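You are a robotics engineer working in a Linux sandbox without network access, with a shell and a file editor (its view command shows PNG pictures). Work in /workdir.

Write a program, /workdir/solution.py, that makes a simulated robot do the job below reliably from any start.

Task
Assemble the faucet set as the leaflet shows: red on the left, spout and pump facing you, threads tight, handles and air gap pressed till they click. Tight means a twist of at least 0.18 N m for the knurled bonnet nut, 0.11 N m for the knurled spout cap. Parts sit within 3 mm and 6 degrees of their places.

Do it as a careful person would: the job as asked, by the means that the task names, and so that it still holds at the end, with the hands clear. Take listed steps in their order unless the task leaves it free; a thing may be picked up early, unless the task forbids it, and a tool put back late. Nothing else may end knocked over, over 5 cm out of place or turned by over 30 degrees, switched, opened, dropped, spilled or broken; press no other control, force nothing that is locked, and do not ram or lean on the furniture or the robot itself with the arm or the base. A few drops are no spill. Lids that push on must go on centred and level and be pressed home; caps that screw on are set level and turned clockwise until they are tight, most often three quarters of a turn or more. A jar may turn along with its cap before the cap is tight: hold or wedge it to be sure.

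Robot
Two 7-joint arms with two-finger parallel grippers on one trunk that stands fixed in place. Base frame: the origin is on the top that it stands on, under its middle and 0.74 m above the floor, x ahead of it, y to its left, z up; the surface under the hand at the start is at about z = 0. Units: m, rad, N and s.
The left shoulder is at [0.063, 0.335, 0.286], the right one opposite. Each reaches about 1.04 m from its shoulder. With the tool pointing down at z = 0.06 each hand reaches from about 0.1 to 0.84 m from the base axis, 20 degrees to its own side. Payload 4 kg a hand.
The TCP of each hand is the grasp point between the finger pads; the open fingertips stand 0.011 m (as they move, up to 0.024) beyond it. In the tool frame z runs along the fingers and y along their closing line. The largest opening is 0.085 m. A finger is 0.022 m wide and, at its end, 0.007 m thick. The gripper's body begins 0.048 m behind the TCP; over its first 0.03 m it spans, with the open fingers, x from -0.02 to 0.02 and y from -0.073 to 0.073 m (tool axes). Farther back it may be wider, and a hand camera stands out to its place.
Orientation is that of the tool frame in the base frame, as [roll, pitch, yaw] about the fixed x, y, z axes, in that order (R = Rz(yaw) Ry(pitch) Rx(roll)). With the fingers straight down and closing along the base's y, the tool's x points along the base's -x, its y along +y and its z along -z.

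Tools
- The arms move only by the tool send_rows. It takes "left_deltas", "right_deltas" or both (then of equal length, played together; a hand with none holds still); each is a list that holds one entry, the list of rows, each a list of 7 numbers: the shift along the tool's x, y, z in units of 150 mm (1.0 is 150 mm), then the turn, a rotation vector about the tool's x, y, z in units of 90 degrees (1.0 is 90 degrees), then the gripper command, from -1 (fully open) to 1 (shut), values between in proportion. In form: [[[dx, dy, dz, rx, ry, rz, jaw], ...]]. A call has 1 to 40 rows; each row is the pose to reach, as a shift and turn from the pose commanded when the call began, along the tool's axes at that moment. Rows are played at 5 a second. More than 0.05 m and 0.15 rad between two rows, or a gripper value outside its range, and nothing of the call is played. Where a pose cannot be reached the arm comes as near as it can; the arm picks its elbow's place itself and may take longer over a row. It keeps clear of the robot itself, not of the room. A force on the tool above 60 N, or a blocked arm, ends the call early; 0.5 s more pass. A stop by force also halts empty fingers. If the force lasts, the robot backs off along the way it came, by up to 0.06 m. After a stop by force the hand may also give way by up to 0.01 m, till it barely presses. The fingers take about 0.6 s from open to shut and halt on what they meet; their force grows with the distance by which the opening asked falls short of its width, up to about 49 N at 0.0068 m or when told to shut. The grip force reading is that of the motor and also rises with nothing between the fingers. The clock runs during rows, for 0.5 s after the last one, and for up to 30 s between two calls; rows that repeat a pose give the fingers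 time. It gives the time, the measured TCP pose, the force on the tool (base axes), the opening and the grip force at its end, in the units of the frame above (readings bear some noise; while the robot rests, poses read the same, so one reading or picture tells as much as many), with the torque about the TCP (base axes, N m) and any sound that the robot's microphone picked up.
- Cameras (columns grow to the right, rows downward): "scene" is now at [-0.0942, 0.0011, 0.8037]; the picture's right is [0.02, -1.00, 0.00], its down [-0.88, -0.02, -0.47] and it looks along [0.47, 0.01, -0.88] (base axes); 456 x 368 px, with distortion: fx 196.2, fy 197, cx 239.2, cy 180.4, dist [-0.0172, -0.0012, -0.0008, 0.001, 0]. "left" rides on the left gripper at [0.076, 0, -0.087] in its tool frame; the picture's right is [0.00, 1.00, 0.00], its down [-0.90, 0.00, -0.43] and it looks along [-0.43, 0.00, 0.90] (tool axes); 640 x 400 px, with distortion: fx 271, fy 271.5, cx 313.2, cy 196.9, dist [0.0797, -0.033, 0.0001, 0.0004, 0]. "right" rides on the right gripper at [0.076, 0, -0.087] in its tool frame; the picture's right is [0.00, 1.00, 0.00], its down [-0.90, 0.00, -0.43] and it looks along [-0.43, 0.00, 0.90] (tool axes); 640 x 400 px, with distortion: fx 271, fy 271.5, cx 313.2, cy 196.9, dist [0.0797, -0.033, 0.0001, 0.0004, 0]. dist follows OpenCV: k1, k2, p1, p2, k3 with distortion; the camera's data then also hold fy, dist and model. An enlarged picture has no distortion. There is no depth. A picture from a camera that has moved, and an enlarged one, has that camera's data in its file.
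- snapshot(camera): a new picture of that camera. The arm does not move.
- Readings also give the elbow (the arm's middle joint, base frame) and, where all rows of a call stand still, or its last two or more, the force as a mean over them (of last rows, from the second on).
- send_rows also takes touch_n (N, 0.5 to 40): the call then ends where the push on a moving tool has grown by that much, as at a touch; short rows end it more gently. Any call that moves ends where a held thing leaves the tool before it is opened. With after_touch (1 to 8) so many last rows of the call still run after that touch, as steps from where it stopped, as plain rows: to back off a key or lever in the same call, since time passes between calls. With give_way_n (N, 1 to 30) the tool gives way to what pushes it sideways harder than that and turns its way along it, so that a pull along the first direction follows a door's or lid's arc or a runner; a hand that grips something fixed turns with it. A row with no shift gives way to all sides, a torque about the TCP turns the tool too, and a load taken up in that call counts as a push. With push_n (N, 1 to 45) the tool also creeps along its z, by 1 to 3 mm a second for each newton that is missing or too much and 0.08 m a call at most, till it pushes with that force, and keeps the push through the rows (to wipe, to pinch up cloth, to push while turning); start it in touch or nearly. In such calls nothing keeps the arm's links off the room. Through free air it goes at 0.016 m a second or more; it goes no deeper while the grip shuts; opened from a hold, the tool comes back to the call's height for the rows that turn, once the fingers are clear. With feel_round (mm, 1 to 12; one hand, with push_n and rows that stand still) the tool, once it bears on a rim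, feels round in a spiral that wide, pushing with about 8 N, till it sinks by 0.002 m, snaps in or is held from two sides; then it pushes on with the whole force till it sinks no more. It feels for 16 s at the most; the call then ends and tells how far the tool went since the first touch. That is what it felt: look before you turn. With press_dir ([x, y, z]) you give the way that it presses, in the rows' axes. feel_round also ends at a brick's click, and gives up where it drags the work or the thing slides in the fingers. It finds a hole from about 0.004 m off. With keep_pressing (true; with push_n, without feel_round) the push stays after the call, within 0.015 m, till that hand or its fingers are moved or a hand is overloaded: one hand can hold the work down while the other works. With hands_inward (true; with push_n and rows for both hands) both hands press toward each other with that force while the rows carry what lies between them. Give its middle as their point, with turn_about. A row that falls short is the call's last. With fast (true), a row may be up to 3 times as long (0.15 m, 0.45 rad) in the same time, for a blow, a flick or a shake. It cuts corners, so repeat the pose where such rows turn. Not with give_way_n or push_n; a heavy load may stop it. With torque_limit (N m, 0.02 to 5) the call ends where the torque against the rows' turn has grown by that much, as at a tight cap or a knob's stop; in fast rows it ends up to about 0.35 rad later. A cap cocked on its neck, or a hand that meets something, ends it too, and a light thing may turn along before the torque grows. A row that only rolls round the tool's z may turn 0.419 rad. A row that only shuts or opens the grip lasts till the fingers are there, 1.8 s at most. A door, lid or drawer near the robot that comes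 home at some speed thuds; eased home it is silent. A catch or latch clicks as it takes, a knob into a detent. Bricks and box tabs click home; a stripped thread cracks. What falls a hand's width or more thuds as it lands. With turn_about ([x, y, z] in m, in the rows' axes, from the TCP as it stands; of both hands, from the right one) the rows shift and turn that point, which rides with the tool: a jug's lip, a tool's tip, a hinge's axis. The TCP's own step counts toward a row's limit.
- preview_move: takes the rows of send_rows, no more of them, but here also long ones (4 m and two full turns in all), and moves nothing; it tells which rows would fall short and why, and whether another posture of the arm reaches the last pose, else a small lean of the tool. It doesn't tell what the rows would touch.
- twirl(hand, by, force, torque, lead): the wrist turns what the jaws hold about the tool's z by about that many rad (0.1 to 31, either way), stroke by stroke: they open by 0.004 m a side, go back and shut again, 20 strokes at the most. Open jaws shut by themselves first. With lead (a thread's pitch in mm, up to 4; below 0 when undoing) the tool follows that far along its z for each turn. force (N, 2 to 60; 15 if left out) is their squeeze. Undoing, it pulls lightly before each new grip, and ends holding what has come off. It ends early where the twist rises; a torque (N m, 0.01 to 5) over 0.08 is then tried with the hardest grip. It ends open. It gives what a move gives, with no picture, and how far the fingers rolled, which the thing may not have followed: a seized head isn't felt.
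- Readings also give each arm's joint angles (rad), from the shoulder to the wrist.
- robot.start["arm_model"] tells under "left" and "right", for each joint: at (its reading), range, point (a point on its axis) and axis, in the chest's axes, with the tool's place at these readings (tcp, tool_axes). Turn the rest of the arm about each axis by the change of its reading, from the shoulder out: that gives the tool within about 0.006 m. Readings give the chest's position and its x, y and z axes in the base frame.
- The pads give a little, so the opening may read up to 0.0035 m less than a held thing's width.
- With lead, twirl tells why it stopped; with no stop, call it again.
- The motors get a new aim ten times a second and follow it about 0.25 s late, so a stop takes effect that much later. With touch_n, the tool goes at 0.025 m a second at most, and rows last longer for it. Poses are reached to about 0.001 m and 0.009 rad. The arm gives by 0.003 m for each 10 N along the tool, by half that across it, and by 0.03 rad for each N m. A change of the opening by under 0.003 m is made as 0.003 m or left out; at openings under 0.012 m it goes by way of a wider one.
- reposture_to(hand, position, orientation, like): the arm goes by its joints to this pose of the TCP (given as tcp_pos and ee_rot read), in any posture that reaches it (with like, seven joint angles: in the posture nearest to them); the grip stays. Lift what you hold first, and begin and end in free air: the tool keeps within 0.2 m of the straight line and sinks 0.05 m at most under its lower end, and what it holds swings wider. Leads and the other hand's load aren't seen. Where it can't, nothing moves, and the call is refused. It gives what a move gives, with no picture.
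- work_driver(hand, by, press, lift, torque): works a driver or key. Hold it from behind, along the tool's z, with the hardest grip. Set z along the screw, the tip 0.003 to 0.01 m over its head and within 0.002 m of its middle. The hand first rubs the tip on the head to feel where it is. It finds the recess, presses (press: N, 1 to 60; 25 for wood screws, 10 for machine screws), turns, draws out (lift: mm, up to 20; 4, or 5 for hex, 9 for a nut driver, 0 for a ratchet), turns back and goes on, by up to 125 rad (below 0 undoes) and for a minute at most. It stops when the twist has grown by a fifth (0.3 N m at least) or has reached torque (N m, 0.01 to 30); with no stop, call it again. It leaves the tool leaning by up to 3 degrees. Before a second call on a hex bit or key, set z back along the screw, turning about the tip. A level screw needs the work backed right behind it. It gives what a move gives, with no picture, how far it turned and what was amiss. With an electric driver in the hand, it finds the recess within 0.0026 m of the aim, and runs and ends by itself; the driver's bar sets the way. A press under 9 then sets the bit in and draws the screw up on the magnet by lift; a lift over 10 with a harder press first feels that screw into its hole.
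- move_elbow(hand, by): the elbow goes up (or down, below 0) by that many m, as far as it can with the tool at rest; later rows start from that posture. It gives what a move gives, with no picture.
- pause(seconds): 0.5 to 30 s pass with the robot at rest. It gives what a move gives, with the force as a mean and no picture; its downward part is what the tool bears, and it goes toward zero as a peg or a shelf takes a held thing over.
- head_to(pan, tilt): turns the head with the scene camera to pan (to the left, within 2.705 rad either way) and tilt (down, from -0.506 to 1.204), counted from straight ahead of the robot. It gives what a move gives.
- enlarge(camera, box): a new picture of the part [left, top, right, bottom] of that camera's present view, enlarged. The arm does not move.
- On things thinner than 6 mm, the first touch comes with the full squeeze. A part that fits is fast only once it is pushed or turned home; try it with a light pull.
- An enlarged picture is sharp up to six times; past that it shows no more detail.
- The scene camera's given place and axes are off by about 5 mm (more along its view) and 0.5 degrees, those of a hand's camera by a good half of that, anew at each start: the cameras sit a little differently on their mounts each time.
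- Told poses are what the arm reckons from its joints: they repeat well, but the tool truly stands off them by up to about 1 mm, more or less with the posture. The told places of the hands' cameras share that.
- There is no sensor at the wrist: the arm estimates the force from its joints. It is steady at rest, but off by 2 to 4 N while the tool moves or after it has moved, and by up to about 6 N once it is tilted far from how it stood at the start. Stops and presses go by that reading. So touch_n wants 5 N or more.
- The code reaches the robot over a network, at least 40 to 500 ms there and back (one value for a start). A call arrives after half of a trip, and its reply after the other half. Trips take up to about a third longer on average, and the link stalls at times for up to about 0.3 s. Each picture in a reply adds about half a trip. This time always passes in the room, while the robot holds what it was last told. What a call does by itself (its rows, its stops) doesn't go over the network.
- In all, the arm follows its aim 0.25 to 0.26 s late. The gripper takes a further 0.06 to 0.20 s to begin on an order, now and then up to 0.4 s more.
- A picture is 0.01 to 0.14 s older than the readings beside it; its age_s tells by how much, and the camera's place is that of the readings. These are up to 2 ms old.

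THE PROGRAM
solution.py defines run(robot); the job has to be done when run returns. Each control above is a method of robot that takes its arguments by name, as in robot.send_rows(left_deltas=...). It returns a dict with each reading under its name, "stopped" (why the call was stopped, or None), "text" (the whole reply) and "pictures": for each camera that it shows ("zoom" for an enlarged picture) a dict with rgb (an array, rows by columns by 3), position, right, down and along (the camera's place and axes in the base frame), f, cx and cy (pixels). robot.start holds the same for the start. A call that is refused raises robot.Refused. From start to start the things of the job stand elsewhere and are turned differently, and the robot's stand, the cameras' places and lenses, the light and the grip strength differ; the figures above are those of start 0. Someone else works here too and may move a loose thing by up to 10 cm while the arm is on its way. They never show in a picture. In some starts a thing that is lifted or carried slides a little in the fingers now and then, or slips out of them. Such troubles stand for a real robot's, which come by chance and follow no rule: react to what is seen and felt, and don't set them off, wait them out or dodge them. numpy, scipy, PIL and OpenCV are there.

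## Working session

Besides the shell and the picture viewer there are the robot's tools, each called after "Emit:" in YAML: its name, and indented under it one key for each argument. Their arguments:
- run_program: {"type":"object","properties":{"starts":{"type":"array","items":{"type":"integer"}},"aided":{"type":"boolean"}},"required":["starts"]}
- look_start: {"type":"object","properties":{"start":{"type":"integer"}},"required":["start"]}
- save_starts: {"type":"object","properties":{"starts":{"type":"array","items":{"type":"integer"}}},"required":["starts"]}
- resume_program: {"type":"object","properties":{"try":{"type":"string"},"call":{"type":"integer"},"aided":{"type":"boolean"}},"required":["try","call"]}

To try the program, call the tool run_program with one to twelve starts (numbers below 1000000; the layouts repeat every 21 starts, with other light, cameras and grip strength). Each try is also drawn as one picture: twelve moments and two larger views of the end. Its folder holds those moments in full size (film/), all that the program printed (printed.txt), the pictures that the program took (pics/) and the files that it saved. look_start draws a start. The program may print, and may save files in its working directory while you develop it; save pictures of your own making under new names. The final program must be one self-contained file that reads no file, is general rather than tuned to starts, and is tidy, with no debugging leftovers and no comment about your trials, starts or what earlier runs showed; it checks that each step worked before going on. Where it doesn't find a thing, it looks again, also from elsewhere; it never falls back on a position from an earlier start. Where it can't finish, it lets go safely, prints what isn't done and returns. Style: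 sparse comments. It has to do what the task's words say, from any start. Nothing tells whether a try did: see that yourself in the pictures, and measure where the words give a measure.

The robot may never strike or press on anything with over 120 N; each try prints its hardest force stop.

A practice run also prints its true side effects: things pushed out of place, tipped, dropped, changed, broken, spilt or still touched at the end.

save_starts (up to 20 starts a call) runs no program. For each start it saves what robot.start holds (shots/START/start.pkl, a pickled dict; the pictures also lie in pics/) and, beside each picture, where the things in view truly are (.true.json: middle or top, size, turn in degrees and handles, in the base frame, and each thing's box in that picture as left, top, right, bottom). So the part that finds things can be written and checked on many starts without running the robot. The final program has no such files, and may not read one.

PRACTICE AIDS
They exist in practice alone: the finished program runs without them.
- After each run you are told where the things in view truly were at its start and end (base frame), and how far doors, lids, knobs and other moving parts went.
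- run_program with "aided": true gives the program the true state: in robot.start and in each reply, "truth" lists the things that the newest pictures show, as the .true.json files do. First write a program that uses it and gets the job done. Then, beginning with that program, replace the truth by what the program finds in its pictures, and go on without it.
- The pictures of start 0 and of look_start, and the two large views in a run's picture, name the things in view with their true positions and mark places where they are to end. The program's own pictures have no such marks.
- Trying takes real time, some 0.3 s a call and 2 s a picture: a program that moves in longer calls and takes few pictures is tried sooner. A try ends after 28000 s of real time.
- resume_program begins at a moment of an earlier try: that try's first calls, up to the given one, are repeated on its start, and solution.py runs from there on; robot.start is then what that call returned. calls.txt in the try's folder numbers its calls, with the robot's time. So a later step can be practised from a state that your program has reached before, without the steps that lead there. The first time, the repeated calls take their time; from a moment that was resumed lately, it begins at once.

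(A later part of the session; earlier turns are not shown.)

```bash
cd /workdir; cat src/70_fitter.py
```

```text
# ---------------------------------------------------------------- the job

PITCH = 1.5


class Fitter(Worker):
    def __init__(self, robot):
        super().__init__(robot)
        self.done = []
        self.aimed = None       # the arm and tool pose of the present attempt

    def approach(self, part, seat):
        """Brings a hand close over the part, looking as it goes, until a plan fits what it sees."""
        bench, stuck = self.bench, 0
        for _ in range(8):
            if part.pose is None:
                self.seek(part)
            move = bench.plan(part, seat)
            if move.cost == np.inf:
                stuck += self.spot(self.overlook(part.middle * [1, 1, 0], 0.3), part)
                if stuck > 1 and seat and (other := bench.neighbour(part)):
                    self.move_aside(other)
                continue
            arm, before, self.aimed = move.arm, part.pose, (move.arm, move.take.tool)
            self.travel(arm, move.take.hover, move.take.posture)
            if self.spot(arm, part) and (move := bench.follow(move, part, before)):
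                before, rise = part.pose, np.clip(part.points()[:, 2].max() - move.take.tool[2, 3], 0, 0.04) + 0.02
                arm.jaws(move.take.opening)
                arm.go(shift(z=rise) @ move.take.entry, step=0.025)
                if self.confirm(arm, part) and (move := bench.follow(move, part, before)):
                    return move
            bench.misses.append(self.aimed)
        part.lose(refute=True)
        raise Trouble('there is no way to take it')

    def reach_in(self, arm, tool):
        arm.aim = arm.pose
        if not arm.feel(self.bench.entry(tool, arm.opening)[0], tool):
            raise Trouble('the fingers met something on the way down')

    def draw_back(self, arm):
        arm.line(self.bench.entry(arm.aim, arm.opening)[0], step=0.012)

    def fetch(self, part, seat=True):
        """Takes the part up or, where it has no room for that, pushes it to where it has more."""
        move = self.approach(part, seat)
        arm, part.handled = move.arm, True
        arm.jaws(move.take.opening)
        self.reach_in(arm, move.take.tool)
        if not move.width:
            start = arm.pose
            part.pushes += ((part.middle, unit(move.slide)),)
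            arm.feel(pose(move.slide) @ arm.aim, step=0.003, force=12)
            part.pose = pose((arm.pose - start)[:3, 3] - unit(move.slide) * 0.006) @ part.pose
            arm.line(pose(-unit(move.slide) * 0.004) @ arm.aim, step=0.004)
            self.draw_back(arm)
            return move
        if part.nestle and move.seats:
            arm.line(pose(part.pose[:3, 2] * part.nestle * MM) @ arm.aim)
        if abs(arm.jaws(0) - move.width) > 0.0045:
            raise Trouble('the fingers did not get it')
        across = (inv(arm.pose) @ move.take.tool)[1, 3]
        arm.load, arm.held, arm.shown = part, shift(y=-across) @ inv(arm.pose) @ part.pose, None
        arm.go(shift(z=0.004) @ arm.aim, step=0.004)
        if move.slide.any() and not arm.feel(pose(move.slide) @ arm.aim, force=12):
            self.release(arm, move.take.opening)
            raise Trouble('it is caught under the deck')
        arm.go(shift(z=0.035) @ arm.aim, step=0.012)
        self.sight_load(arm)
        return move

    def move_aside(self, part):
        move = self.fetch(part, seat=False)
        if move.width:
            self.lay_down(move.arm)

    def carry(self, arm, goals, rise):
        """Takes the load over the best of the goals; gives that goal and the opening to let go with."""
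        put = self.bench.put(arm, self.bench.relief(arm.load), inv(arm.held), arm.width, goals, rise)
        if put.cost == np.inf:
            raise Trouble('it cannot be put there as it sits in the fingers')
        self.aimed, hover = (arm, put.tool), at_height(put.tool, put.hover[2, 3])
        q = arm.links.inverse(hover, put.posture, 1.0)[0]
        self.travel(arm, *((put.hover, put.posture) if q is None else (hover, q)))
        return put.tool @ arm.held, put.opening

    def release(self, arm, opening):
        part, arm.load = arm.load, None
        if part:
            part.pose = arm.pose @ arm.held
        arm.jaws(opening)
        self.draw_back(arm)

    def lay_down(self, arm):
        part = arm.load
        for _ in range(3):
            planned = arm.held
            goal, opening = self.carry(arm, self.bench.layings(part, self.bench.relief(part), planned), PUT_RISE)
            try:
                self.sight_load(arm)
            except Trouble:
                break
            if near(planned, arm.held, 0.004, 6 * DEG):
                break
        arm.feel(part.shape.standing(goal, -0.008) @ inv(arm.held), step=0.003, force=7)
        self.release(arm, opening)
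        part.pose = part.settled(part.pose, 0)

    def line_up(self, arm, part, goal):
        """Lowers the load by eye to just over its way in; gives the goal as seen, or None if the load slid."""
        planned, error = arm.held, pose()
        height = self.bench.place(part)[2, 3] + (part.entry + 6) * MM
        for doubt in (1.5, 0.6, 0.4, 0.4):
            self.sight_load(arm)
            if not near(planned, arm.held, 0.004, 6 * DEG):
                return None
            error = self.sight_place(arm, part, error, doubt)
            above = at_height(error @ goal, height)
            if near(part.pose, above, 0.0025, 2 * DEG):
                break
            arm.go(shift(z=0.015) @ above @ inv(arm.held), step=0.02)
            arm.feel(above @ inv(arm.held))
        return error @ goal

    def peck(self, arm):
        """Sets the load down lightly round about what stops it, until it finds its way in."""
        stop = arm.pose
        for i in range(1, 70):
            aside = pose(turn(EZ, 2.4 * i)[:3, 0] * 0.00062 * np.sqrt(i + 2)) @ stop
            arm.play([at_height(arm.aim, stop[2, 3] + 0.002)] + [shift(z=up * MM) @ aside for up in (2, 2, 0, -2.4, -2.4)])
            if arm.pose[2, 3] < stop[2, 3] - 0.0009:
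                return True
        return False

    def sink(self, arm, part, goal):
        """Lowers the load onto its place, giving way to what guides it; tells whether it got there."""
        home, tool = self.bench.place(part)[2, 3], goal @ inv(arm.held)
        let_fall = goal[2, 3] > home + 0.003
        slack = max(min((part.entry - part.stands_off) / 2, 6), part.sinks) * MM

        def excess():
            return (arm.pose @ arm.held)[2, 3] - max(goal[2, 3] + 0.003, home + part.stands_off * MM + slack)

        start, calm, bottom = arm.pose, arm.force, tool[2, 3] - (0 if let_fall else 0.003)
        arm.aim, planned, goals = start, arm.held, [at_height(tool, start[2, 3] - 0.004)]
        for _ in range(6):
            if arm.feel(*goals, at_height(tool, bottom), step=0.0025, force=6) and let_fall:
                break
            before, goals = excess(), []
            arm.push(9)
            side = (arm.force - calm) * [1, 1, 0]
            if excess() > 0:
                self.sight_load(arm)
            if excess() <= 0 or not near(planned, arm.held, np.inf, 4 * DEG):
                break
            if np.linalg.norm(side) > 3.5:
                arm.line(pose(side * 0.00015 + EZ * 0.001) @ arm.aim)
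            elif excess() > before - 0.002 and not self.peck(arm):
                break
            tool = arm.aim
        if let_fall and excess() <= 0:
            arm.feel(shift(z=home - 0.002 - (arm.aim @ arm.held)[2, 3]) @ arm.aim, step=0.0015, force=6)
        self.sight_load(arm)
        if excess() <= 0:
            return True
        arm.aim = stop = arm.pose
        if not arm.feel(at_height(arm.aim, start[2, 3] + 0.01), force=20) and part.torque:
            # It has caught its thread, and so is on.
            arm.line(stop)
            return True
        self.sight_load(arm)
        return False

    def duck(self, arm, part):
        """Opens wide and lowers the hand, so that what juts out over a finger comes off it and is not dragged along."""
        relief, arm.load = self.bench.relief(part), None
        hand = hand_points(arm.jaws(0.052))
        room = -max(relief.sunk(apply(T, hand), 0.002) for T in (arm.aim, self.bench.entry(arm.aim, arm.opening)[0]))
        arm.feel(shift(z=-np.clip(room - 0.002, 0, 0.02)) @ arm.aim, step=0.003, force=7)
        ways = [arm.aim @ shift(z=-far) for far in (0.09, 0.07, 0.05, 0.035)]
        arm.feel(next((T for T in ways if relief.sunk(apply(T, hand), 0.002) < 0), ways[-1]))

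    def seat(self, arm, part):
        bench, blocked = self.bench, 0
        for _ in range(5):
            goal, opening = self.carry(arm, bench.seatings(part, bench.relief(part)), part.entry * MM + PUT_RISE)
            goal = self.line_up(arm, part, goal)
            if goal is None:
                continue
            if self.sink(arm, part, goal):
                x, y, _ = np.abs(apply(arm.held, part.shape.hull())).T
                if ((x < 0.03) & (y > arm.width / 2 + 0.012)).any():
                    self.duck(arm, part)
                else:
                    self.release(arm, opening)
                part.pose = bench.seated(part, part.stands_off * MM)
                return self.check(part, part.stands_off, arm)
            blocked += 1
            if blocked == 2:
                break
        raise Trouble('it does not go on')

    def inspect(self, part, high=0.0, arm=None):
        """Tells whether the part is seen to sit on its place, at most so many mm too high."""
        place, swivels = self.bench.place(part), part.order == 1
        for arm in (None if swivels else arm, None):
            box = box_around(part.points(0.01), 0.025 if swivels else 0.008)
            view = self.look(arm or self.overlook(part.middle, 0.24), box, part)
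            frame, start = pose(place[:3, 3] + EZ * (part.middle - place[:3, 3])), part.pose
            if part.order:
                trials = [(start @ turn(EZ, yaw * DEG), spreads(2, 2, 1.5, 0.7, 0.7, 7)) for yaw in (0, 18, -18, 38, -38)]
                start = start @ turn(EZ, yaw_of(inv(start) @ match(view, part.shape, trials, frame).pose))
            trials = [(start, spreads(1.5, 1.5, 1.5, 0.7, 0.7, 3)), (start, spreads(4, 4, 4, 5, 5, 8))]
            trials += [(shift(z=rise) @ start, spreads(4, 4, 4, 6, 6, 10)) for rise in (0.008, 0.016)]
            seen = match(view, part.shape, trials, frame, 0.12)
            there, off = seen.plausible() and seen.weight > 2.5, apply(seen.pose @ inv(place), frame[:3, 3]) - frame[:3, 3]
            if there and np.less([np.hypot(*off[:2]), off[2], lean_of(seen.pose)], [0.006, (high + 3) * MM, 4 * DEG]).all():
                part.pose = seen.pose
                part.pose = self.bench.seated(part, high * MM)
                return True
        if there:
            part.pose = seen.pose
        return False

    def check(self, part, high=0.0, arm=None):
        part.fitted = self.inspect(part, high, arm)
        if not part.fitted:
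            raise Trouble('it does not sit right')

    def come_over(self, part, grips, way=()):
        """Brings a hand over the fitted part, for a grip with room to lead it that way; gives the tool's goal."""
        bench, options = self.bench, []
        relief = bench.relief(part)
        for arm, grip, S in itertools.product(self.arms, grips, part.twins):
            stances = [bench.stance(arm, relief, T @ S @ grip.tool, grip.width, 0.08, (0.005,)) for T in (part.pose, *way)]
            cost = max(stance.cost for stance in stances) + grip.cost + (arm is not self.active)
            if cost < np.inf:
                options.append((cost + 0.2 * np.abs(stances[0].posture - arm.joints).sum(), arm, stances[0]))
        if not options:
            raise Trouble('there is no room to get at it')
        _, arm, stance = min(options, key=lambda option: option[0])
        self.aimed = arm, stance.tool
        self.travel(arm, stance.hover, stance.posture)
        error = self.sight_place(arm, part)
        arm.jaws(stance.opening)
        arm.go(shift(z=0.005) @ error @ stance.entry, step=0.02)
        return arm, error, error @ stance.tool

    def screw(self, part, by):
        """Screws the part down or, below 0, up; tells whether it got tight and how far the fingers rolled."""
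        grip = cheapest(part.grips)
        grip = dataclasses.replace(grip, tool=shift(z=0.002) @ grip.tool)
        arm, _, tool = self.come_over(part, [grip], [part.pose @ turn(EZ, angle) for angle in (1, -1)])
        self.reach_in(arm, tool)
        rolled = 0
        for _ in range(4 if by > 0 else 1):
            arm.call('twirl', hand=arm.name, by=by, force=20, torque=part.torque * (1 if by > 0 else 3),
                     lead=np.sign(by) * PITCH)
            rolled += abs(self.cell.reading.get('fingers rolled', 0))
            if tight := 'rose to the torque' in self.cell.reading['text']:
                break
        self.release(arm, grip.width + 0.012)
        return tight, rolled

    def tighten(self, part):
        tight, rolled = self.screw(part, 30)
        part.pose = self.bench.seated(part)
        if not tight:
            self.check(part, part.stands_off, self.active)
            raise Trouble('it does not get tight')
        if rolled < 10 and not self.inspect(part, 0, self.active):
            self.screw(part, -22)
            part.fitted = False
            raise Trouble('it jammed on its thread')

    def press(self, part):
        tips = Grip(shift(z=part.shape.hull()[:, 2].max()) @ downward() @ shift(z=-tip_reach(0)), 0, 0, True)
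        arm, _, tool = self.come_over(part, [tips])
        arm.feel(shift(z=-0.01) @ tool, step=0.003, force=7)
        for force in (30, 45):
            if not self.cell.clicked:
                arm.push(force)
        if not self.cell.clicked:
            arm.line(shift(z=-0.018) @ arm.aim, step=0.001)
        arm.aim = arm.pose
        arm.line(shift(z=0.045) @ arm.aim, step=0.015)
        arm.jaws(OPEN)
        part.pose = self.bench.seated(part)
        if not self.cell.clicked:
            self.check(part, part.stands_off, arm)
            raise Trouble('it did not click')

    def guide(self, part, *goals):
        """Takes hold of the part where it sits and leads it through the goals."""
        way = [blend(a, b, t) for a, b in zip((part.pose, *goals), goals) for t in np.linspace(0.05, 1, 20)]
        arm, error, tool = self.come_over(part, [grip for grip in part.grips if grip.seats], way[::-7])
        self.reach_in(arm, tool)
        width, grip = arm.jaws(0), inv(error @ part.pose) @ tool
        arm.play([error @ T @ grip for T in way], touch_n=12)
        part.pose = arm.pose @ inv(grip)
        self.release(arm, width + 0.01)
        part.pose = self.bench.seated(part, part.stands_off * MM)
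        self.check(part, part.stands_off, arm)

    def face(self, part):
        """Swivels the part until it stands as in the leaflet; tells whether that was needed."""
        for turned in range(4):
            angle = wrap(yaw_of(self.bench.place(part)) - yaw_of(part.pose), 2 * np.pi / part.order)
            if abs(angle) < 3 * DEG:
                return turned > 0
            self.guide(part, part.pose @ turn(EZ, angle))
        raise Trouble('it does not turn as the leaflet shows')

    def mend_socket(self, part):
        """Sees to it that the part's socket still sits in its hole; if the two lean there, leads them upright."""
        bench, socket, place = self.bench, part.socket, self.bench.place(part)
        if part.pose is not None and near(part.pose, place, 0.05, np.inf):
            part.lose()
        if part.pose is None and (seen := self.sight_leaning(part)) is not None:
            part.pose, socket.pose, socket.fitted = seen, bench.place(socket), True
            rise = seen[2, 3] - place[2, 3] - 0.003
            if lean_of(seen) < 4 * DEG and rise < 0:
                return self.check(part)
            return self.guide(part, bench.seated(part, rise), bench.seated(part, -0.006))
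        socket.fitted = socket.fitted and self.inspect(socket)
        if not socket.fitted:
            self.install(socket)

    def install(self, part):
        if part.fitted and part.order == 1:
            self.check(part)
        if part.socket and part.handled and not part.fitted:
            self.mend_socket(part)
        for _ in range(5):
            if part.fitted:
                break
            move = self.fetch(part)
            self.cell.clicked = False
            if move.seats:
                self.seat(move.arm, part)
            elif move.width:
                self.lay_down(move.arm)
        if not part.fitted:
            raise Trouble('it cannot be taken in a way that fits')
        if part.order == 1 or part.order == 4 and not self.cell.clicked:
            self.face(part)
        if part.torque:
            self.tighten(part)
        if part.clicks and not self.cell.clicked:
            self.press(part)

    def review(self):
        """Looks the finished faucet over and turns back what has swung aside."""
        named = {part.name: part for part in self.bench.parts}
        if not self.inspect(named['spout']):
            raise Trouble('the spout is not seen in its place')
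        if self.face(named['spout']):
            self.tighten(named['spout cap'])
        self.install(named['soap pump'])

    def let_go(self):
        """Frees the hand at work, laying down what it holds or looking where that has fallen."""
        arm = self.active
        if arm is None or self.bench.pose is None:
            return
        part = arm.load
        if part and arm.width > 0.003:
            self.lay_down(arm)
            return
        self.release(arm, min(arm.width + 0.01, OPEN))
        if part and np.hypot(*(part.pose - self.bench.place(part))[:2, 3]) < 0.05:
            part.pose = guess = self.bench.seated(part, part.stands_off * MM)
            part.fitted = self.inspect(part, part.stands_off)
            if part.pose is not guess:
                return
        if part:
            part.lose()

    def persist(self, name, step, *arguments):
        """Tries a step until it has worked, clearing up after each failure."""
        for attempt in range(9):
            try:
                if attempt:
                    self.let_go()
                step(*arguments)
                self.done.append(name)
                return
            except Exception as trouble:
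                print(f'{name}: {trouble}')
                self.bench.misses += [self.aimed] * (self.aimed is not None)
                self.aimed = None
        raise Trouble(f'gave up on the {name}')

    def give_up(self):
        """Lays down what a hand still holds or, failing that, lowers it until it touches and lets go."""
            self.let_go()
        for arm in [arm for arm in self.arms if arm.load]:
            with contextlib.suppress(Trouble):
                arm.feel(at_height(arm.aim, 0))
            self.release(arm, min(arm.width + 0.01, OPEN))

    def clear_hands(self):
        for arm in sorted(self.arms, key=lambda arm: arm is not self.active):
            self.park(arm)

    def work(self):
        steps = [('survey', self.survey), *[(part.name, self.install, part) for part in self.bench.parts],
                 ('last look', self.review)]
        try:
            self.persist('start', self.clear_hands)
            for step in steps:
                self.persist(*step)
        except Trouble as trouble:
            print(f'Not done, since it {trouble}:', ', '.join(name for name, *_ in steps if name not in self.done))
            self.give_up()
        with contextlib.suppress(Trouble):
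            self.persist('end', self.clear_hands)


def run(robot):
    Fitter(robot).work()
```

```bash
cd /workdir; cat dev/t7.py; echo ------; cat dev/t6.py; echo ------; cat dev/trace.py; echo -----; cat dev/mkres.py; echo ----; cat dev/drop.py
```

```text
import random
MODE = {}
def seen(w, *names):
    th = w.cell.call('snapshot', camera='scene').get('truth') or []
    return [next((t for t in th if t['name'] == n), None) for n in names]
def brief(w):
    p, c = seen(w, 'soap pump', 'soap pump collar')
    return p, c, 'pump %s collar %s' % tuple(t and (t['yaw'], t['tilt'], t['foot_top_z']) for t in (p, c))
def duck(w, arm, part):
    t0 = tilt(arm.pose); p0, c0, before = brief(w); F = arm.force
    if 'U' in MODE['name']: arm.line(shift(z=0.001) @ arm.pose)
    relief, arm.load = w.bench.relief(part), None
    hand = hand_points(arm.jaws(0.052))
    room = -max(relief.sunk(apply(T, hand), 0.002) for T in (arm.aim, w.bench.entry(arm.aim, arm.opening)[0]))
    mid = brief(w)[2]
    arm.feel(shift(z=-np.clip(room - 0.002, 0, 0.02)) @ arm.aim, step=0.003, force=7)
    p, c, after = brief(w)
    calm = p and p0 and p['tilt'] < 2 and abs(p['foot_top_z'][0] - 0.027) < 0.002 and abs(wrap(p['yaw'] - p0['yaw'], 360)) < 35 and (not c or not c0 or abs(wrap(c['yaw'] - c0['yaw'], 360)) < 20)
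    line = 'EXP %s tilt %.0f %s | Fz %.1f room %.0f | %s > %s > %s' % (MODE['name'], t0, 'calm' if calm else 'JUMP', F[2], room / MM, before, mid, after)
    say(line); MODE['log'].append((MODE['name'], round(t0 / 15) * 15, bool(calm)))
    ways = [arm.aim @ shift(z=-far) for far in (0.09, 0.07, 0.05, 0.035)]
    arm.feel(next((T for T in ways if relief.sunk(apply(T, hand), 0.002) < 0), ways[-1]))
Fitter.duck = duck
Fitter.face = lambda *a: False
class Late(BaseException): pass
_c2 = Cell.call
def _timed(s, name, **kw):
    if s.reading['time_s'] > LIMIT: raise Late()
    return _c2(s, name, **kw)
Cell.call = _timed
_seek = Worker.seek
def seek(w, part):
    t = seen(w, TN.get(part.name, part.name))[0]
    if part.name == 'soap pump' and t and t['tilt'] > 150: raise Late()
    if part.name == 'soap pump' and t and 85 < t['tilt'] < 95 and t['foot_top_z'][0] < 0.002 and MODE.get('cheat'):
        MODE['cheat'] = 0; part.pose = true_pose(part, t); return
    _seek(w, part)
Worker.seek = seek
LIMIT = 2400
TRIALS = [(n, a) for n in ('N', 'Z', 'Z', 'ZU') for a in (90, 90, 75, 60, 45)]
def run(robot):
    w = begin(robot); named = {p.name: p for p in w.bench.parts}; pump, collar = named['soap pump'], named['pump collar']
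    MODE['log'] = []; rng = random.Random(int(time.time() * 1e6))
    every = list(pump.grips); top = [g for g in every if g.seats and g.cost < 2 and abs(g.tool[0, 1]) < 0.6 and tilt(g.tool) < 20]
    def take_out():
        arm, error, tool = w.come_over(pump, top)
        w.reach_in(arm, tool); arm.jaws(0)
        arm.load, arm.held, arm.shown, pump.fitted = pump, inv(arm.pose) @ pump.pose, None, False
        arm.go(shift(z=0.1) @ arm.aim, step=0.01)
        w.lay_down(arm)
        pump.lose(); MODE['cheat'] = 1; w.travel(arm, at_height(arm.aim, 0.35), arm.joints); w.seek(pump)
    try:
        w.persist('start', w.clear_hands); w.persist('survey', w.survey); w.persist('collar', w.install, collar)
        first = True
        while True:
            name, angle = rng.choice([t for t in TRIALS if w.cell.reading['time_s'] > 1500 or t != ('A', 90)])
            MODE.update(name=name, cushion='C' in name); pump.nestle = 2.5 * ('Z' in name)
            pump.grips = [g for g in every if not g.seats or abs(g.tool[0, 1]) < 0.6 or abs(tilt(g.tool) - angle) < 3]
            mend = Fitter.mend_socket
            def once():
                if pump.fitted: return
                if MODE.pop('fresh', 0): Fitter.mend_socket = lambda *a: None
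                try: w.install(pump)
                finally: Fitter.mend_socket = mend
            w.persist('pump', once)
            w.persist('out', lambda: pump.fitted and take_out()); MODE['fresh'] = 1
    except Late: pass
    except Exception: say(traceback.format_exc()); print(traceback.format_exc()[-300:])
    finally: print(' '.join('%s%d%s' % (n, a, '' if c else '!') for n, a, c in MODE['log']))
------
class Late(BaseException): pass
_c2 = Cell.call
def _timed(s, name, **kw):
    if s.reading['time_s'] > 4500: raise Late()
    return _c2(s, name, **kw)
Cell.call = _timed
def run(robot):
    w = begin(robot)
    try: w.work()
    except Late: print('LATE')
    except Exception: say(traceback.format_exc()); print(traceback.format_exc()[-300:])
    finally: print('real %.0f sim %.0f' % (time.time() - T0, w.cell.reading['time_s']), [p.name for p in w.bench.parts if not p.fitted])
------
import time, pickle, sys, traceback
np.set_printoptions(precision=1, suppress=True, linewidth=200)
LOG = open('log.txt', 'w'); T0 = time.time()
def say(*a): print(*a, file=LOG, flush=True)
def extra(d):
    return ' | '.join(l[:170] for l in d['text'].split('\n') if not l.startswith(('time_s', 'left_', 'right_', 'chest', 'head pan', 'left joints', 'right joints', 'stops so far')))
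_call = Cell.call
def call(s, name, **kw):
    s.n = getattr(s, 'n', 0) + 1
    d = _call(s, name, **kw); e = extra(d)
    e = e.replace('the force on the tool changed by as much as was asked', 'touch').replace("; the commanded pose now lies on the row's line, as far along as the tool got", '')
    if name == 'enlarge': s.last = d['pictures']['zoom']
    elif e and e != 'every row is in reach' and name not in ('snapshot', 'head_to') or name == 'reposture_to': say('    >', s.n, name, *[f.name for f in traceback.extract_stack()[-5:-7:-1]], e[:330])
    return d
Cell.call = call
def truth_of(w, part, T=None, th=None):
    T = part.pose if T is None else T
    l = [t for t in th or w.cell.reading.get('truth') or [] if t['name'] == TN.get(part.name, part.name)]
    if not l or T is None: return None, ''
    c = apply(T, true_mid(part))
    t = min(l, key=lambda t: np.linalg.norm(c - t['centre']))
    return t, 'err%s lean %.0f/%s' % ((c - t['centre']) / MM, lean_of(T) / DEG, t['tilt'])
_look = Worker.look
def look(w, arm, points, *ignored):
    v = _look(w, arm, points, *ignored); c = w.cell
    why = sys._getframe(1 + (sys._getframe(1).f_code.co_name == '<listcomp>')).f_code.co_name
    n = 'v%04d_%s' % (c.n, why); p = dict(c.last)
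    cv2.imwrite(n + '.jpg', p.pop('rgb')[:, :, ::-1], [cv2.IMWRITE_JPEG_QUALITY, 97, cv2.IMWRITE_JPEG_SAMPLING_FACTOR, cv2.IMWRITE_JPEG_SAMPLING_FACTOR_444])
    p.update(cam=arm.name, tool=arm.pose, width=arm.width, truth=c.reading.get('truth'), deck=w.bench.pose, eye=v.eye, wood=c.wood[arm.name], joints=[a.joints for a in w.arms],
             parts={q.name: (q.pose, q.fitted) for q in w.bench.parts}, job=getattr(w, 'job', None), load=arm.load and arm.load.name, held=arm.held, shown=arm.shown, clutter=np.packbits([w.bench.bare, w.bench.cluttered]) if why in ('spot', 'scans', 'confirm') else None, ignored=[q.name for q in ignored])
    pickle.dump(p, open(n + '.pk', 'wb'))
    return v
Worker.look = look
def traced(cls, name, after=None):
    f = getattr(cls, name)
    def g(w, *a, **k):
        M.clear(); r = f(w, *a, **k); say(w.cell.n, 't%.0f' % w.cell.reading['time_s'], name, after(w, r, *a) if after else ''); return r
    setattr(cls, name, g)
def tilt(T): return np.arccos(-T[2, 2]) / DEG
_match = match; M = []; _agree = agreement; A = [0]
def match(*a, **k): M.append(_match(*a, **k)); return M[-1]
def agreement(*a): A[0] = _agree(*a); return A[0]
def lk(): return 'like ' + ' / '.join('%.2f %.2f %.2f w%.1f #%d' % (m.edge, m.colour, m.share, m.weight, m.trial) for m in M[:1] + M[1:][-2:])
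def true_at(w, part):
    t = truth_of(w, part, w.bench.place(part))[0]
    return t and 'TRUE %s yaw %s tilt %s z %s' % ((np.array(t['centre']) - w.F) / MM, t['yaw'], t['tilt'], t['foot_top_z'])
traced(Worker, 'find_deck', lambda w, r: ((w.bench.pose[:3, 3] - w.F) / MM, round(yaw_of(w.bench.pose) / DEG, 2), round(A[0], 2)))
traced(Worker, 'find_mount', lambda w, r, a: '%s %s %s %.2f' % (a.name, a.camera[:3, 3] / MM, rotvec(a.camera) / DEG, A[0]))
_sd = Worker.sight_deck
def sight_deck(w, a):
    for d in _sd(w, a): say('deck', a.name, (np.array(d[:2]) - w.F[:2]) / MM, '%.2f %.2f' % (d[2] / DEG, A[0])); yield d
Worker.sight_deck = sight_deck
traced(Worker, 'survey', lambda w, r: ' | '.join('%s %s' % (p.name, truth_of(w, p, None, w.cell.robot.start.get('truth'))[1][3:] if p.pose is not None else 'MISSING') for p in w.bench.parts))
traced(Worker, 'confirm', lambda w, r, a, p: '%s %s %s' % (r, lk(), truth_of(w, p)[1]))
traced(Worker, 'seek', lambda w, r, p, *a: '%s %s %s' % (p.name, p.pose[:3, 3] / MM, truth_of(w, p)[1]))
traced(Worker, 'sight_place', lambda w, r, a, p, *x: 'shift %s %.2f' % (((r @ w.bench.place(p))[:3, 3] - w.bench.place(p)[:3, 3] + (w.bench.pose[:3, 3] - w.F) * w.F.any()) / MM, A[0]))
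traced(Fitter, 'approach', lambda w, m, p, seat: ('' if seat else 'ASIDE ' + p.name) + '%s w%.0f open %.0f tilt %.0f cost %.1f %.1f seats %s at %s slide %s' % (m.arm.name, m.width / MM, m.take.opening / MM, tilt(m.take.tool), m.cost, m.take.cost, m.seats, m.take.tool[:3, 3] / MM, m.slide / MM))
traced(Fitter, 'lay_down')
traced(Fitter, 'duck', lambda w, r, a, p: 'tilt %.0f tcp z %.0f' % (tilt(a.pose), a.pose[2, 3] / MM))
traced(Fitter, 'peck', lambda w, r, a: r)
traced(Fitter, 'screw', lambda w, r, *a: r)
traced(Fitter, 'review')
traced(Fitter, 'reach_in', lambda w, r, a, T: 'miss %s' % ((a.pose - T)[:3, 3] / MM))
traced(Fitter, 'sink', lambda w, r, a, p, g: '%s tilt %.0f off %s F %s %s' % (r, tilt(a.pose), (p.pose - g)[:3, 3] / MM, a.read('wrist_force'), true_at(w, p)))
_insp = Fitter.inspect
def inspect(w, p, *x):
    M.clear(); r = None
    try: r = _insp(w, p, *x); return r
    finally:
        if M: off = inv(w.bench.place(p)) @ M[-1].pose; say(w.cell.n, 'inspect', r, lk(), 'off', off[:3, 3] / MM, 'lean %.1f yaw %.1f' % (lean_of(off) / DEG, yaw_of(off) / DEG), true_at(w, p))
Fitter.inspect = inspect
_sl = Worker.sight_load
def sight_load(w, a):
    h = a.held; M.clear()
    try: _sl(w, a)
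    finally:
        D = a.held @ inv(h); c = apply(h, a.load.shape.hull().mean(0))
        say(w.cell.n, 'load w%.1f moved %s %s ' % (a.width / MM, (apply(D, c) - c) / MM, rotvec(D) / DEG), lk(), truth_of(w, a.load)[1])
Worker.sight_load = sight_load
_acall = Arm.call
def acall(a, name, aim=None, **k):
    before = a.pose
    try: return _acall(a, name, aim, **k)
    finally:
        if name == 'twirl' or 'push_n' in k or ('touch_n' in k and sys._getframe(4).f_code.co_name in ('sink', 'press')):
            say('   ', 'twirl' if name == 'twirl' else 'push' if 'push_n' in k else 'feel', 'went', (a.pose - before)[:3, 3] / MM, 'tip %.1f' % ((a.pose[2, 3] - tip_reach(max(a.width, 0))) / MM),
                'foot %.1f' % ((a.pose @ a.held)[2, 3] / MM) if a.load else '', 'F', a.read('wrist_force'), a.read('wrist_torque') * 100)
Arm.call = acall
_inst = Fitter.install
def install(w, part):
    w.job = part.name; say('=====', part.name, 'real %.0f' % (time.time() - T0))
    try: _inst(w, part)
    except Trouble as e: say('!!!!!', w.cell.n, part.name, e); raise
Fitter.install = install
def begin(robot):
    w = Fitter(robot); w.F = np.zeros(3)
    if robot.start.get('truth'): w.F = true_parts([], robot.start['truth'])[:3, 3]
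    return w

_persist = Fitter.persist
def persist(w, name, step, *a):
    def guarded(*a):
        try: return step(*a)
        except Trouble: raise
        except Exception: say(traceback.format_exc()); print('BUG', traceback.format_exc()[-200:]); raise Trouble('bug')
    return _persist(w, name, guarded, *a)
Fitter.persist = persist

traced(Worker, 'sight_leaning', lambda w, r, p: 'None' if r is None else truth_of(w, p, r)[1])
traced(Fitter, 'guide', lambda w, r, p, *g: truth_of(w, p)[1])
-----
"""mkres.py RUN N 'python body using w, arm, part' : solution.py = current src resumed from the state of look N"""
import sys, base64, zlib, subprocess
exec(open('/workdir/dev/off.py').read())
run, n, body = sys.argv[1], int(sys.argv[2]), sys.argv[3]
p = vpic(run, n); w = world(run, p); s = dict(_W['s'])
files = sorted(glob.glob('/workdir/runs/%s/v*.pk' % run)); mounts, wood, camera, clutter = {}, {}, {}, None
for f in files:
    if int(os.path.basename(f)[1:5]) > n: break
    q = pickle.load(open(f, 'rb')); c = q['cam']
    wood[c], camera[c] = q['wood'], rigid(run, c)
    if q.get('clutter') is not None: clutter = q['clutter']
L = lambda x: {k: L(v) for k, v in x.items()} if isinstance(x, dict) else np.asarray(x).tolist() if isinstance(x, np.ndarray) else [L(v) for v in x] if isinstance(x, (list, tuple)) else x
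pics = {k: dict({a: b for a, b in v.items() if a != 'rgb'}, shape=v['rgb'].shape) for k, v in s['pictures'].items()}
state = L(dict(model=s['arm_model'], pics=pics, mounts=mounts, wood=wood, camera=camera, deck=p['deck'], parts=p['parts'], cam=p['cam'], load=p['load'], held=p['held'], shown=p['shown'], job=p['job'], clutter=clutter))
blob = base64.b64encode(zlib.compress(json.dumps(state, default=float).encode())).decode()
open('/workdir/tmp/res.py', 'w').write('''
import json, zlib, base64
def run(robot):
    S = json.loads(zlib.decompress(base64.b64decode(%r)))
    class R:
        Refused = robot.Refused
        start = dict(robot.start, arm_model=S['model'], pictures={k: dict(v, rgb=np.full(v['shape'], 128, np.uint8)) for k, v in S['pics'].items()})
        def __getattr__(s, k): return getattr(robot, k)
    w = Fitter(R()); w.job = S['job']; w.bench.pose = np.array(S['deck']); w.F = np.round(w.bench.pose[:3, 3] / 0.005) * 0.005
    for a in w.arms: a.camera = np.array(S['camera'][a.name]); w.cell.wood[a.name] = np.array(S['wood'][a.name])
    for q in w.bench.parts: T, q.fitted = S['parts'][q.name]; q.pose = None if T is None else np.array(T)
    w.bench.bare, w.bench.cluttered = np.unpackbits(np.array(S['clutter'], np.uint8)).reshape(2, *CELLS) > 0
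    arm = w.active = [a for a in w.arms if a.name == S['cam']][0]; named = {q.name: q for q in w.bench.parts}; part = named[S['job']]; part.handled = True
    arm.opening = arm.width
    if S['load']: arm.load, arm.held, arm.shown, arm.opening = named[S['load']], np.array(S['held']), None if S['shown'] is None else np.array(S['shown']), 0
    def watch(*names):
        inner = Cell.call
        def call(s, name, **kw):
            d = inner(s, name, **kw)
            if name not in ('preview_move', 'enlarge'): print(s.n, name, traceback.extract_stack()[-6:][0].name, np.round(arm.pose[:3, 3] / MM), np.round(arm.pose[:3, 2], 2).tolist(), 'w%%.0f' %% (arm.width / MM), *['| %%s %%s %%s' %% (t['yaw'], t['tilt'], t['foot_top_z']) for t in d.get('truth') or [] if t['name'] in names])
            return d
        Cell.call = call
    try:
%s
    except Trouble as e: print('TROUBLE', e)
    except Exception: print(traceback.format_exc()[-600:])
''' % (blob, '\n'.join('        ' + l for l in body.split('\n'))))
subprocess.run('./build.sh dev/truth.py dev/trace.py tmp/res.py', shell=True, cwd='/workdir')
----
# practice only: lets go of parts in mid-carry, to try the recovery
RNG = [None]; LEFT = {}; DROP = 0.75
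_acall2 = Arm.call
def acall2(a, name, aim=None, **k):
    key = a.name + '_deltas'
    if RNG[0] is None: RNG[0] = np.random.default_rng(int(abs(a.cell.robot.start['left_tcp_pos'][0] * 1e4 + a.cell.robot.start['right_tcp_pos'][1] * 1e6)) + SALT)
    if a.load and name == 'send_rows' and set(k) == {key}:
        n = LEFT.setdefault(a.load.name, int(RNG[0].integers(3, 46)) if RNG[0].random() < DROP else 10 ** 6)
        rows = k[key][0]
        if n < len(rows):
            LEFT[a.load.name] = 10 ** 6; jaw = float(max(1 - 2 * (a.width + 0.014) / OPEN, -1))
            rows = (rows + rows[-1:] * 2)[:min(n + 3, 40)]; rows = rows[:n] + [r[:6] + [jaw] for r in rows[n:]]
            part, a.load = a.load, None
            _acall2(a, name, None, **{key: [rows]}); a.jaws(0); a.load = part
            say('DROP', a.cell.n, part.name, 'from', apply(inv(W[0].bench.pose), (a.pose @ a.held)[:3, 3]) / MM)
            raise Lost('it slipped out of the fingers')
        LEFT[a.load.name] = n - len(rows)
    return _acall2(a, name, aim, **k)
Arm.call = acall2
W = [None]; _seek = Worker.seek
def landed(w, part):
    l = [t for t in w.cell.call('snapshot', camera='scene').get('truth') or [] if t['name'] == TN.get(part.name, part.name)]
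    return [((np.array(t['centre']) - w.F) / MM, t['tilt']) for t in l]
class Skip(BaseException): pass
def seek(w, part, *a):
    try: _seek(w, part, *a)
    except Trouble: say('UNSEEN', w.cell.n, part.name, landed(w, part)); raise Skip()
Worker.seek = seek
def run(robot):
    w = W[0] = begin(robot); bad = []
    try:
        w.persist('start', w.clear_hands); w.persist('survey', w.survey)
        for part in w.bench.parts:
            try: w.persist(part.name, w.install, part)
            except (Trouble, Skip):
                bad.append(part.name); say('GAVEUP', w.cell.n, part.name, landed(w, part))
                with contextlib.suppress(Trouble, Skip): w.let_go()
                if part.pose is not None: part.fitted = True
                if len(bad) == 3: break
        else: w.persist('last look', w.review)
        w.persist('end', w.clear_hands)
    except (Exception, Skip): say(traceback.format_exc()); print(traceback.format_exc()[-200:])
    finally: print('real %.0f sim %.0f' % (time.time() - T0, w.cell.reading['time_s']), bad)
SALT = 0
```

```bash
cd /workdir; cat dev/off.py; echo ------; cat dev/truth.py; echo -----; cat tmp/job.sh tmp/lg.sh tmp/s4.py; ls runs | tail -5
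```

```text
"""offline helpers"""
import glob,pickle,time,sys,os,json
for _f in sorted(glob.glob('/workdir/src/*.py')): exec(compile(open(_f).read(),_f,'exec'))
exec(open('/workdir/dev/truth.py').read())
np.set_printoptions(precision=2,suppress=True,linewidth=200)
def pic(n):
    n=n[:-3] if n.endswith('.pk') else n
    p=pickle.load(open(n+'.pk','rb')); p['rgb']=cv2.imread(n+('.png' if os.path.exists(n+'.png') else '.jpg'))[:,:,::-1].copy(); return p
def vpic(run,n): return pic(glob.glob('/workdir/runs/%s/v%04d_*.pk'%(run,n))[0])
class Rb: Refused=KeyError
_W={}
def world(run,p=None):
    k=int(run.split('start')[1])%21
    if 'cat' not in _W:
        _W['cat']=catalogue(); import copy
        globals()['catalogue']=lambda: [copy.copy(q) for q in _W['cat']]
        for n in ('valve_shape','deck_shape','jig_shape'): globals()[n]=functools.cache(globals()[n])
    if _W.get('k')!=k: _W['k']=k; _W['s']=pickle.load(open('/workdir/shots/%d/start.pkl'%k,'rb'))
    r=Rb(); r.start=_W['s']; w=Fitter(r)
    for q in w.bench.parts: q.refuted=[]
    if p is not None: restore(w,p)
    return w
def restore(w,p):
    w.bench.pose=p['deck']
    for q in w.bench.parts: q.pose,q.fitted=p['parts'][q.name]
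    if p.get('clutter') is not None: w.bench.bare,w.bench.cluttered=np.unpackbits(p['clutter']).reshape(2,*CELLS)>0
    for a,j in zip(w.arms,p['joints']): w.cell.reading[a.name+'_joint angles']=j
def named(w,n): return [q for q in w.bench.parts if q.name==n][0]
def view_of(w,p):
    v=View(p,p['eye'],p['wood']); v.robot=v.depths([(finger_shape(p['width']),p['tool']),(limb_shape(600),pose()),*w.arms[0].limbs,*w.arms[1].limbs])
    t=v.depths(w.bench.things(*[named(w,n) for n in p['ignored']])); k=2*int(.003*v.f/max(v.eye[2,3]-.05,.12))+1
    v.front=np.min([v.robot,t,cv2.erode(t,np.ones((k,k),np.uint8))+.01],axis=0); return v
def draw(view,rgb,items,k=1,crop=None):
    im=cv2.resize(rgb[:,:,::-1],None,fx=k,fy=k,interpolation=cv2.INTER_CUBIC) if k!=1 else rgb[:,:,::-1].copy()
    allp=[]
    for it in items:
        sh,T=it[:2]; col=it[2] if len(it)>2 else (255,0,255)
        P,N=view.edges(sh,T,view.depths([(sh,T)]))
        uv=(view.project(P)[0]+.5)*k; allp.append(uv)
        for u,v in uv.astype(int): cv2.circle(im,(u,v),0 if k<2 else 1,col,-1)
    if crop and len(np.vstack(allp)):
        uv=np.vstack(allp); c=(uv.min(0)+uv.max(0))/2; h=max(uv.max(0)-uv.min(0))*.6+4
        im=cv2.resize(cv2.getRectSubPix(im,(int(2*h),int(2*h)),tuple(map(float,c))),(crop,crop),interpolation=cv2.INTER_AREA)
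    return im
def sheet(ims,cols,f='tmp/a.png'):
    H=max(i.shape[0] for i in ims);W=max(i.shape[1] for i in ims)
    ims=[np.pad(i,((0,H-i.shape[0]),(0,W-i.shape[1]),(0,0))) for i in ims]; ims+=[ims[0]*0]*(-len(ims)%cols)
    cv2.imwrite(f,np.vstack([np.hstack(ims[i:i+cols]) for i in range(0,len(ims),cols)]))
def label(im,t): 
    im=np.ascontiguousarray(im); cv2.putText(im,t,(2,12),0,.42,(0,0,0),3); cv2.putText(im,t,(2,12),0,.42,(0,255,255),1); return im
@functools.cache
def rigid(run,cam):
    """calibrated camera in the tool frame, for runs made with the told camera places"""
    m=None
    for f in sorted(glob.glob('/workdir/runs/%s/v*.pk'%run)):
        q=pickle.load(open(f,'rb'))
        if q['cam']!=cam: continue
        if 'find_mount' in f: m=q
        elif m is not None: return inv(q['tool'])@q['eye'] if int(run[:3])>24 else inv(m['tool'])@eye_of(m)@inv(eye_of(q))@q['eye']
------
TN = {'spout': 'swivel spout', 'spout cap': 'knurled spout cap', 'hot handle': 'hot faucet handle', 'cold handle': 'cold faucet handle', 'pump collar': 'soap pump collar', 'hot bonnet nut': 'knurled bonnet nut', 'cold bonnet nut': 'knurled bonnet nut'}
def true_mid(part):
    P = part.shape.skin[:, :3]
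    return {'spout': np.array([0.082, 0, 0.048]), 'soap pump': np.array([0.0305, 0, 0.0545])}.get(part.name, (P.min(0) + P.max(0)) / 2)
def true_pose(part, t):
    yaw = t['yaw'] * DEG
    if part.name == 'spout': R = turn(EZ, yaw - np.pi / 2) @ turn(EY, t['tilt'] * DEG)
    elif part.name == 'soap pump': R = turn(EZ, yaw - np.pi / 2) if t['tilt'] < 45 else turn(EZ, yaw + np.pi) @ turn(EY, 7.5 * DEG) @ turn(EX, -np.pi / 2)
    else: R = turn(EZ, yaw)
    return pose(t['centre']) @ R @ pose(-true_mid(part))
def true_parts(parts, things):
    for part in parts:
        l = sorted([t for t in things if t['name'] == TN.get(part.name, part.name)], key=lambda t: -t['centre'][1] * part.place[0])
        if l and not (part.name == 'cold bonnet nut' and len(l) == 1): part.pose = true_pose(part, l[0])
    sp = [t for t in things if t['name'] == 'swivel spout'][0]['centre']
    return shift(round(sp[0] - 0.071, 3), sp[1] + 0.385)
-----
#!/bin/bash
# job.sh run 'job name' lines [width] : compact log from the first start of that job
awk -v j="===== $2 real" 'index($0,j)==1{f=1} f' runs/$1/log.txt | sed -E 's/ t[0-9]+ / /; s/; the commanded pose.*//; s/ +/ /g; s/\[ /[/g' | grep -vE "preview_move|${5:-sight_place|confirm True}" | cut -c1-${4:-165} | head -$3
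#!/bin/bash
# lg.sh run from to : compact log lines between call numbers
awk -v a=$2 -v b=$3 '{n=($1==">"||$1=="!!!!!")?$2:$1; if(n~/^[0-9]+$/)c=n+0; if(c>=a&&c<=b)print}' runs/$1/log.txt | sed -E 's/ t[0-9]+ / /; s/send_rows play //; s/; the commanded pose.*//; s/ +/ /g; s/\[ /[/g' | grep -vE "preview_move|${4:-XXXX}" | cut -c1-${5:-150}
import sys
exec(open('dev/off.py').read())
ims=[]
for a in sys.argv[2:]:
    if '_start' in a: run=a; continue
    p=vpic(run,int(a)); ims.append(label(cv2.resize(p['rgb'][:,:,::-1],(480,300),interpolation=cv2.INTER_AREA),run[4:]+' '+a))
sheet(ims,int(sys.argv[1]))
043_start3
043_start4
043_start5
043_start7
043_start9
```

```bash
cd /workdir; grep -E "=====|duck|approach" runs/041_start157/log.txt | cut -c1-150 | sed -n 1,60p; cat runs/043_start*/log.txt | grep EXP | awk '{print $2,$4,$5,$7,$8,$9,$10}' | sort | head -50
```

```text
===== hot cartridge real 143
72 t167 approach left w14 open 28 tilt 30 cost 0.8 0.3 seats True at [234.6 330.8  58.2] slide [0. 0. 0.]
===== cold cartridge real 196
105 t215 approach right w14 open 28 tilt 30 cost 0.9 0.3 seats True at [ 231.4 -337.9   58.2] slide [0. 0. 0.]
===== deck plate real 238
137 t264 approach left w56 open 70 tilt 0 cost 0.9 0.0 seats True at [192.1 -87.8  23. ] slide [-40.   0.   0.]
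===== hot bonnet nut real 303
168 t316 approach left w40 open 54 tilt 0 cost 0.8 0.0 seats True at [ 224.8 -262.8   25.6] slide [0. 0. 0.]
===== cold bonnet nut real 465
212 t488 approach right w40 open 54 tilt 0 cost 0.9 0.1 seats True at [ 96.5 161.2  25.7] slide [0. 0. 0.]
===== spout real 642
255 t635 approach right w38 open 52 tilt 3 cost 0.8 0.0 seats True at [ 517.2 -384.2   84. ] slide [0. 0. 0.]
276 t672 duck tilt 0 tcp z 259
===== spout cap real 697
288 t690 approach right w36 open 50 tilt 15 cost 0.4 0.3 seats True at [ 594.  -283.8   27.3] slide [0. 0. 0.]
===== hot handle real 833
331 t844 approach left w58 open 72 tilt 0 cost 1.5 0.0 seats True at [587.3 313.5  68.6] slide [0. 0. 0.]
===== cold handle real 900
373 t910 approach right w58 open 72 tilt 0 cost 1.5 0.0 seats True at [ 445.7 -262.9   68.8] slide [0. 0. 0.]
===== air gap cap real 977
417 t984 approach left w35 open 49 tilt 0 cost 2.5 0.0 seats True at [608.7 463.5  26.1] slide [0. 0. 0.]
===== pump collar real 1049
461 t1050 approach left w40 open 54 tilt 0 cost 0.1 0.1 seats True at [355.1 502.4  43.6] slide [0. 0. 0.]
===== pump collar real 1089
487 t1098 approach left w40 open 54 tilt 15 cost 1.1 0.9 seats True at [389.9 249.8  45.8] slide [13.9  5.7  0. ]
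===== air gap cover real 1182
532 t1164 approach right w43 open 57 tilt 0 cost 2.6 0.0 seats True at [ 358.2 -522.3   42.1] slide [0. 0. 0.]
===== soap pump real 1272
574 t1232 approach left w0 open 0 tilt 45 cost 5.9 3.1 seats False at [562.4 503.9  29.4] slide [-43.5   0.    0. ]
587 t1255 approach left w26 open 40 tilt 15 cost 4.9 1.1 seats True at [412.1 510.1  34.3] slide [0. 0. 0.]
608 t1292 duck tilt 75 tcp z 125
===== soap pump real 1393
===== soap pump real 1512
N 45 calm Fz 1.2 room 19
N 45 calm Fz 1.4 room 20
N 60 JUMP Fz 3.5 room -1
N 60 calm Fz 3.5 room 19
N 90 calm Fz 1.2 room 6
N 90 calm Fz 6.9 room 7
N 91 calm Fz 1.0 room 9
N 92 calm Fz 2.2 room 9
N 92 calm Fz 7.7 room 1
Z 45 JUMP Fz 8.3 room 28
Z 45 calm Fz 1.3 room 22
Z 45 calm Fz 10.1 room 19
Z 45 calm Fz 10.1 room 22
Z 45 calm Fz 3.7 room 17
Z 45 calm Fz 4.3 room 11
Z 59 calm Fz 3.9 room 18
Z 60 JUMP Fz 2.8 room -1
Z 60 calm Fz 0.2 room -5
Z 60 calm Fz 2.3 room 4
Z 60 calm Fz 4.3 room 18
Z 60 calm Fz 4.7 room 1
Z 61 calm Fz 4.7 room 18
Z 75 calm Fz 1.7 room 16
Z 75 calm Fz 3.6 room 17
Z 75 calm Fz 4.8 room 17
Z 75 calm Fz 5.1 room 16
Z 75 calm Fz 7.4 room 17
Z 76 calm Fz 0.6 room 19
Z 76 calm Fz 5.4 room 17
Z 89 calm Fz -1.6 room 9
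Z 90 JUMP Fz 3.3 room 8
Z 90 calm Fz 0.3 room 11
Z 90 calm Fz 2.3 room -4
Z 90 calm Fz 3.0 room -4
Z 90 calm Fz 7.1 room 8
Z 92 calm Fz -1.4 room 9
ZU 43 calm Fz 6.5 room 18
ZU 45 calm Fz 8.4 room 20
ZU 60 calm Fz 6.8 room 21
ZU 75 calm Fz 5.3 room 19
ZU 75 calm Fz 7.3 room 19
ZU 90 calm Fz 4.5 room 11
ZU 92 calm Fz 3.5 room 10
ZU 93 calm Fz -1.1 room 5
```

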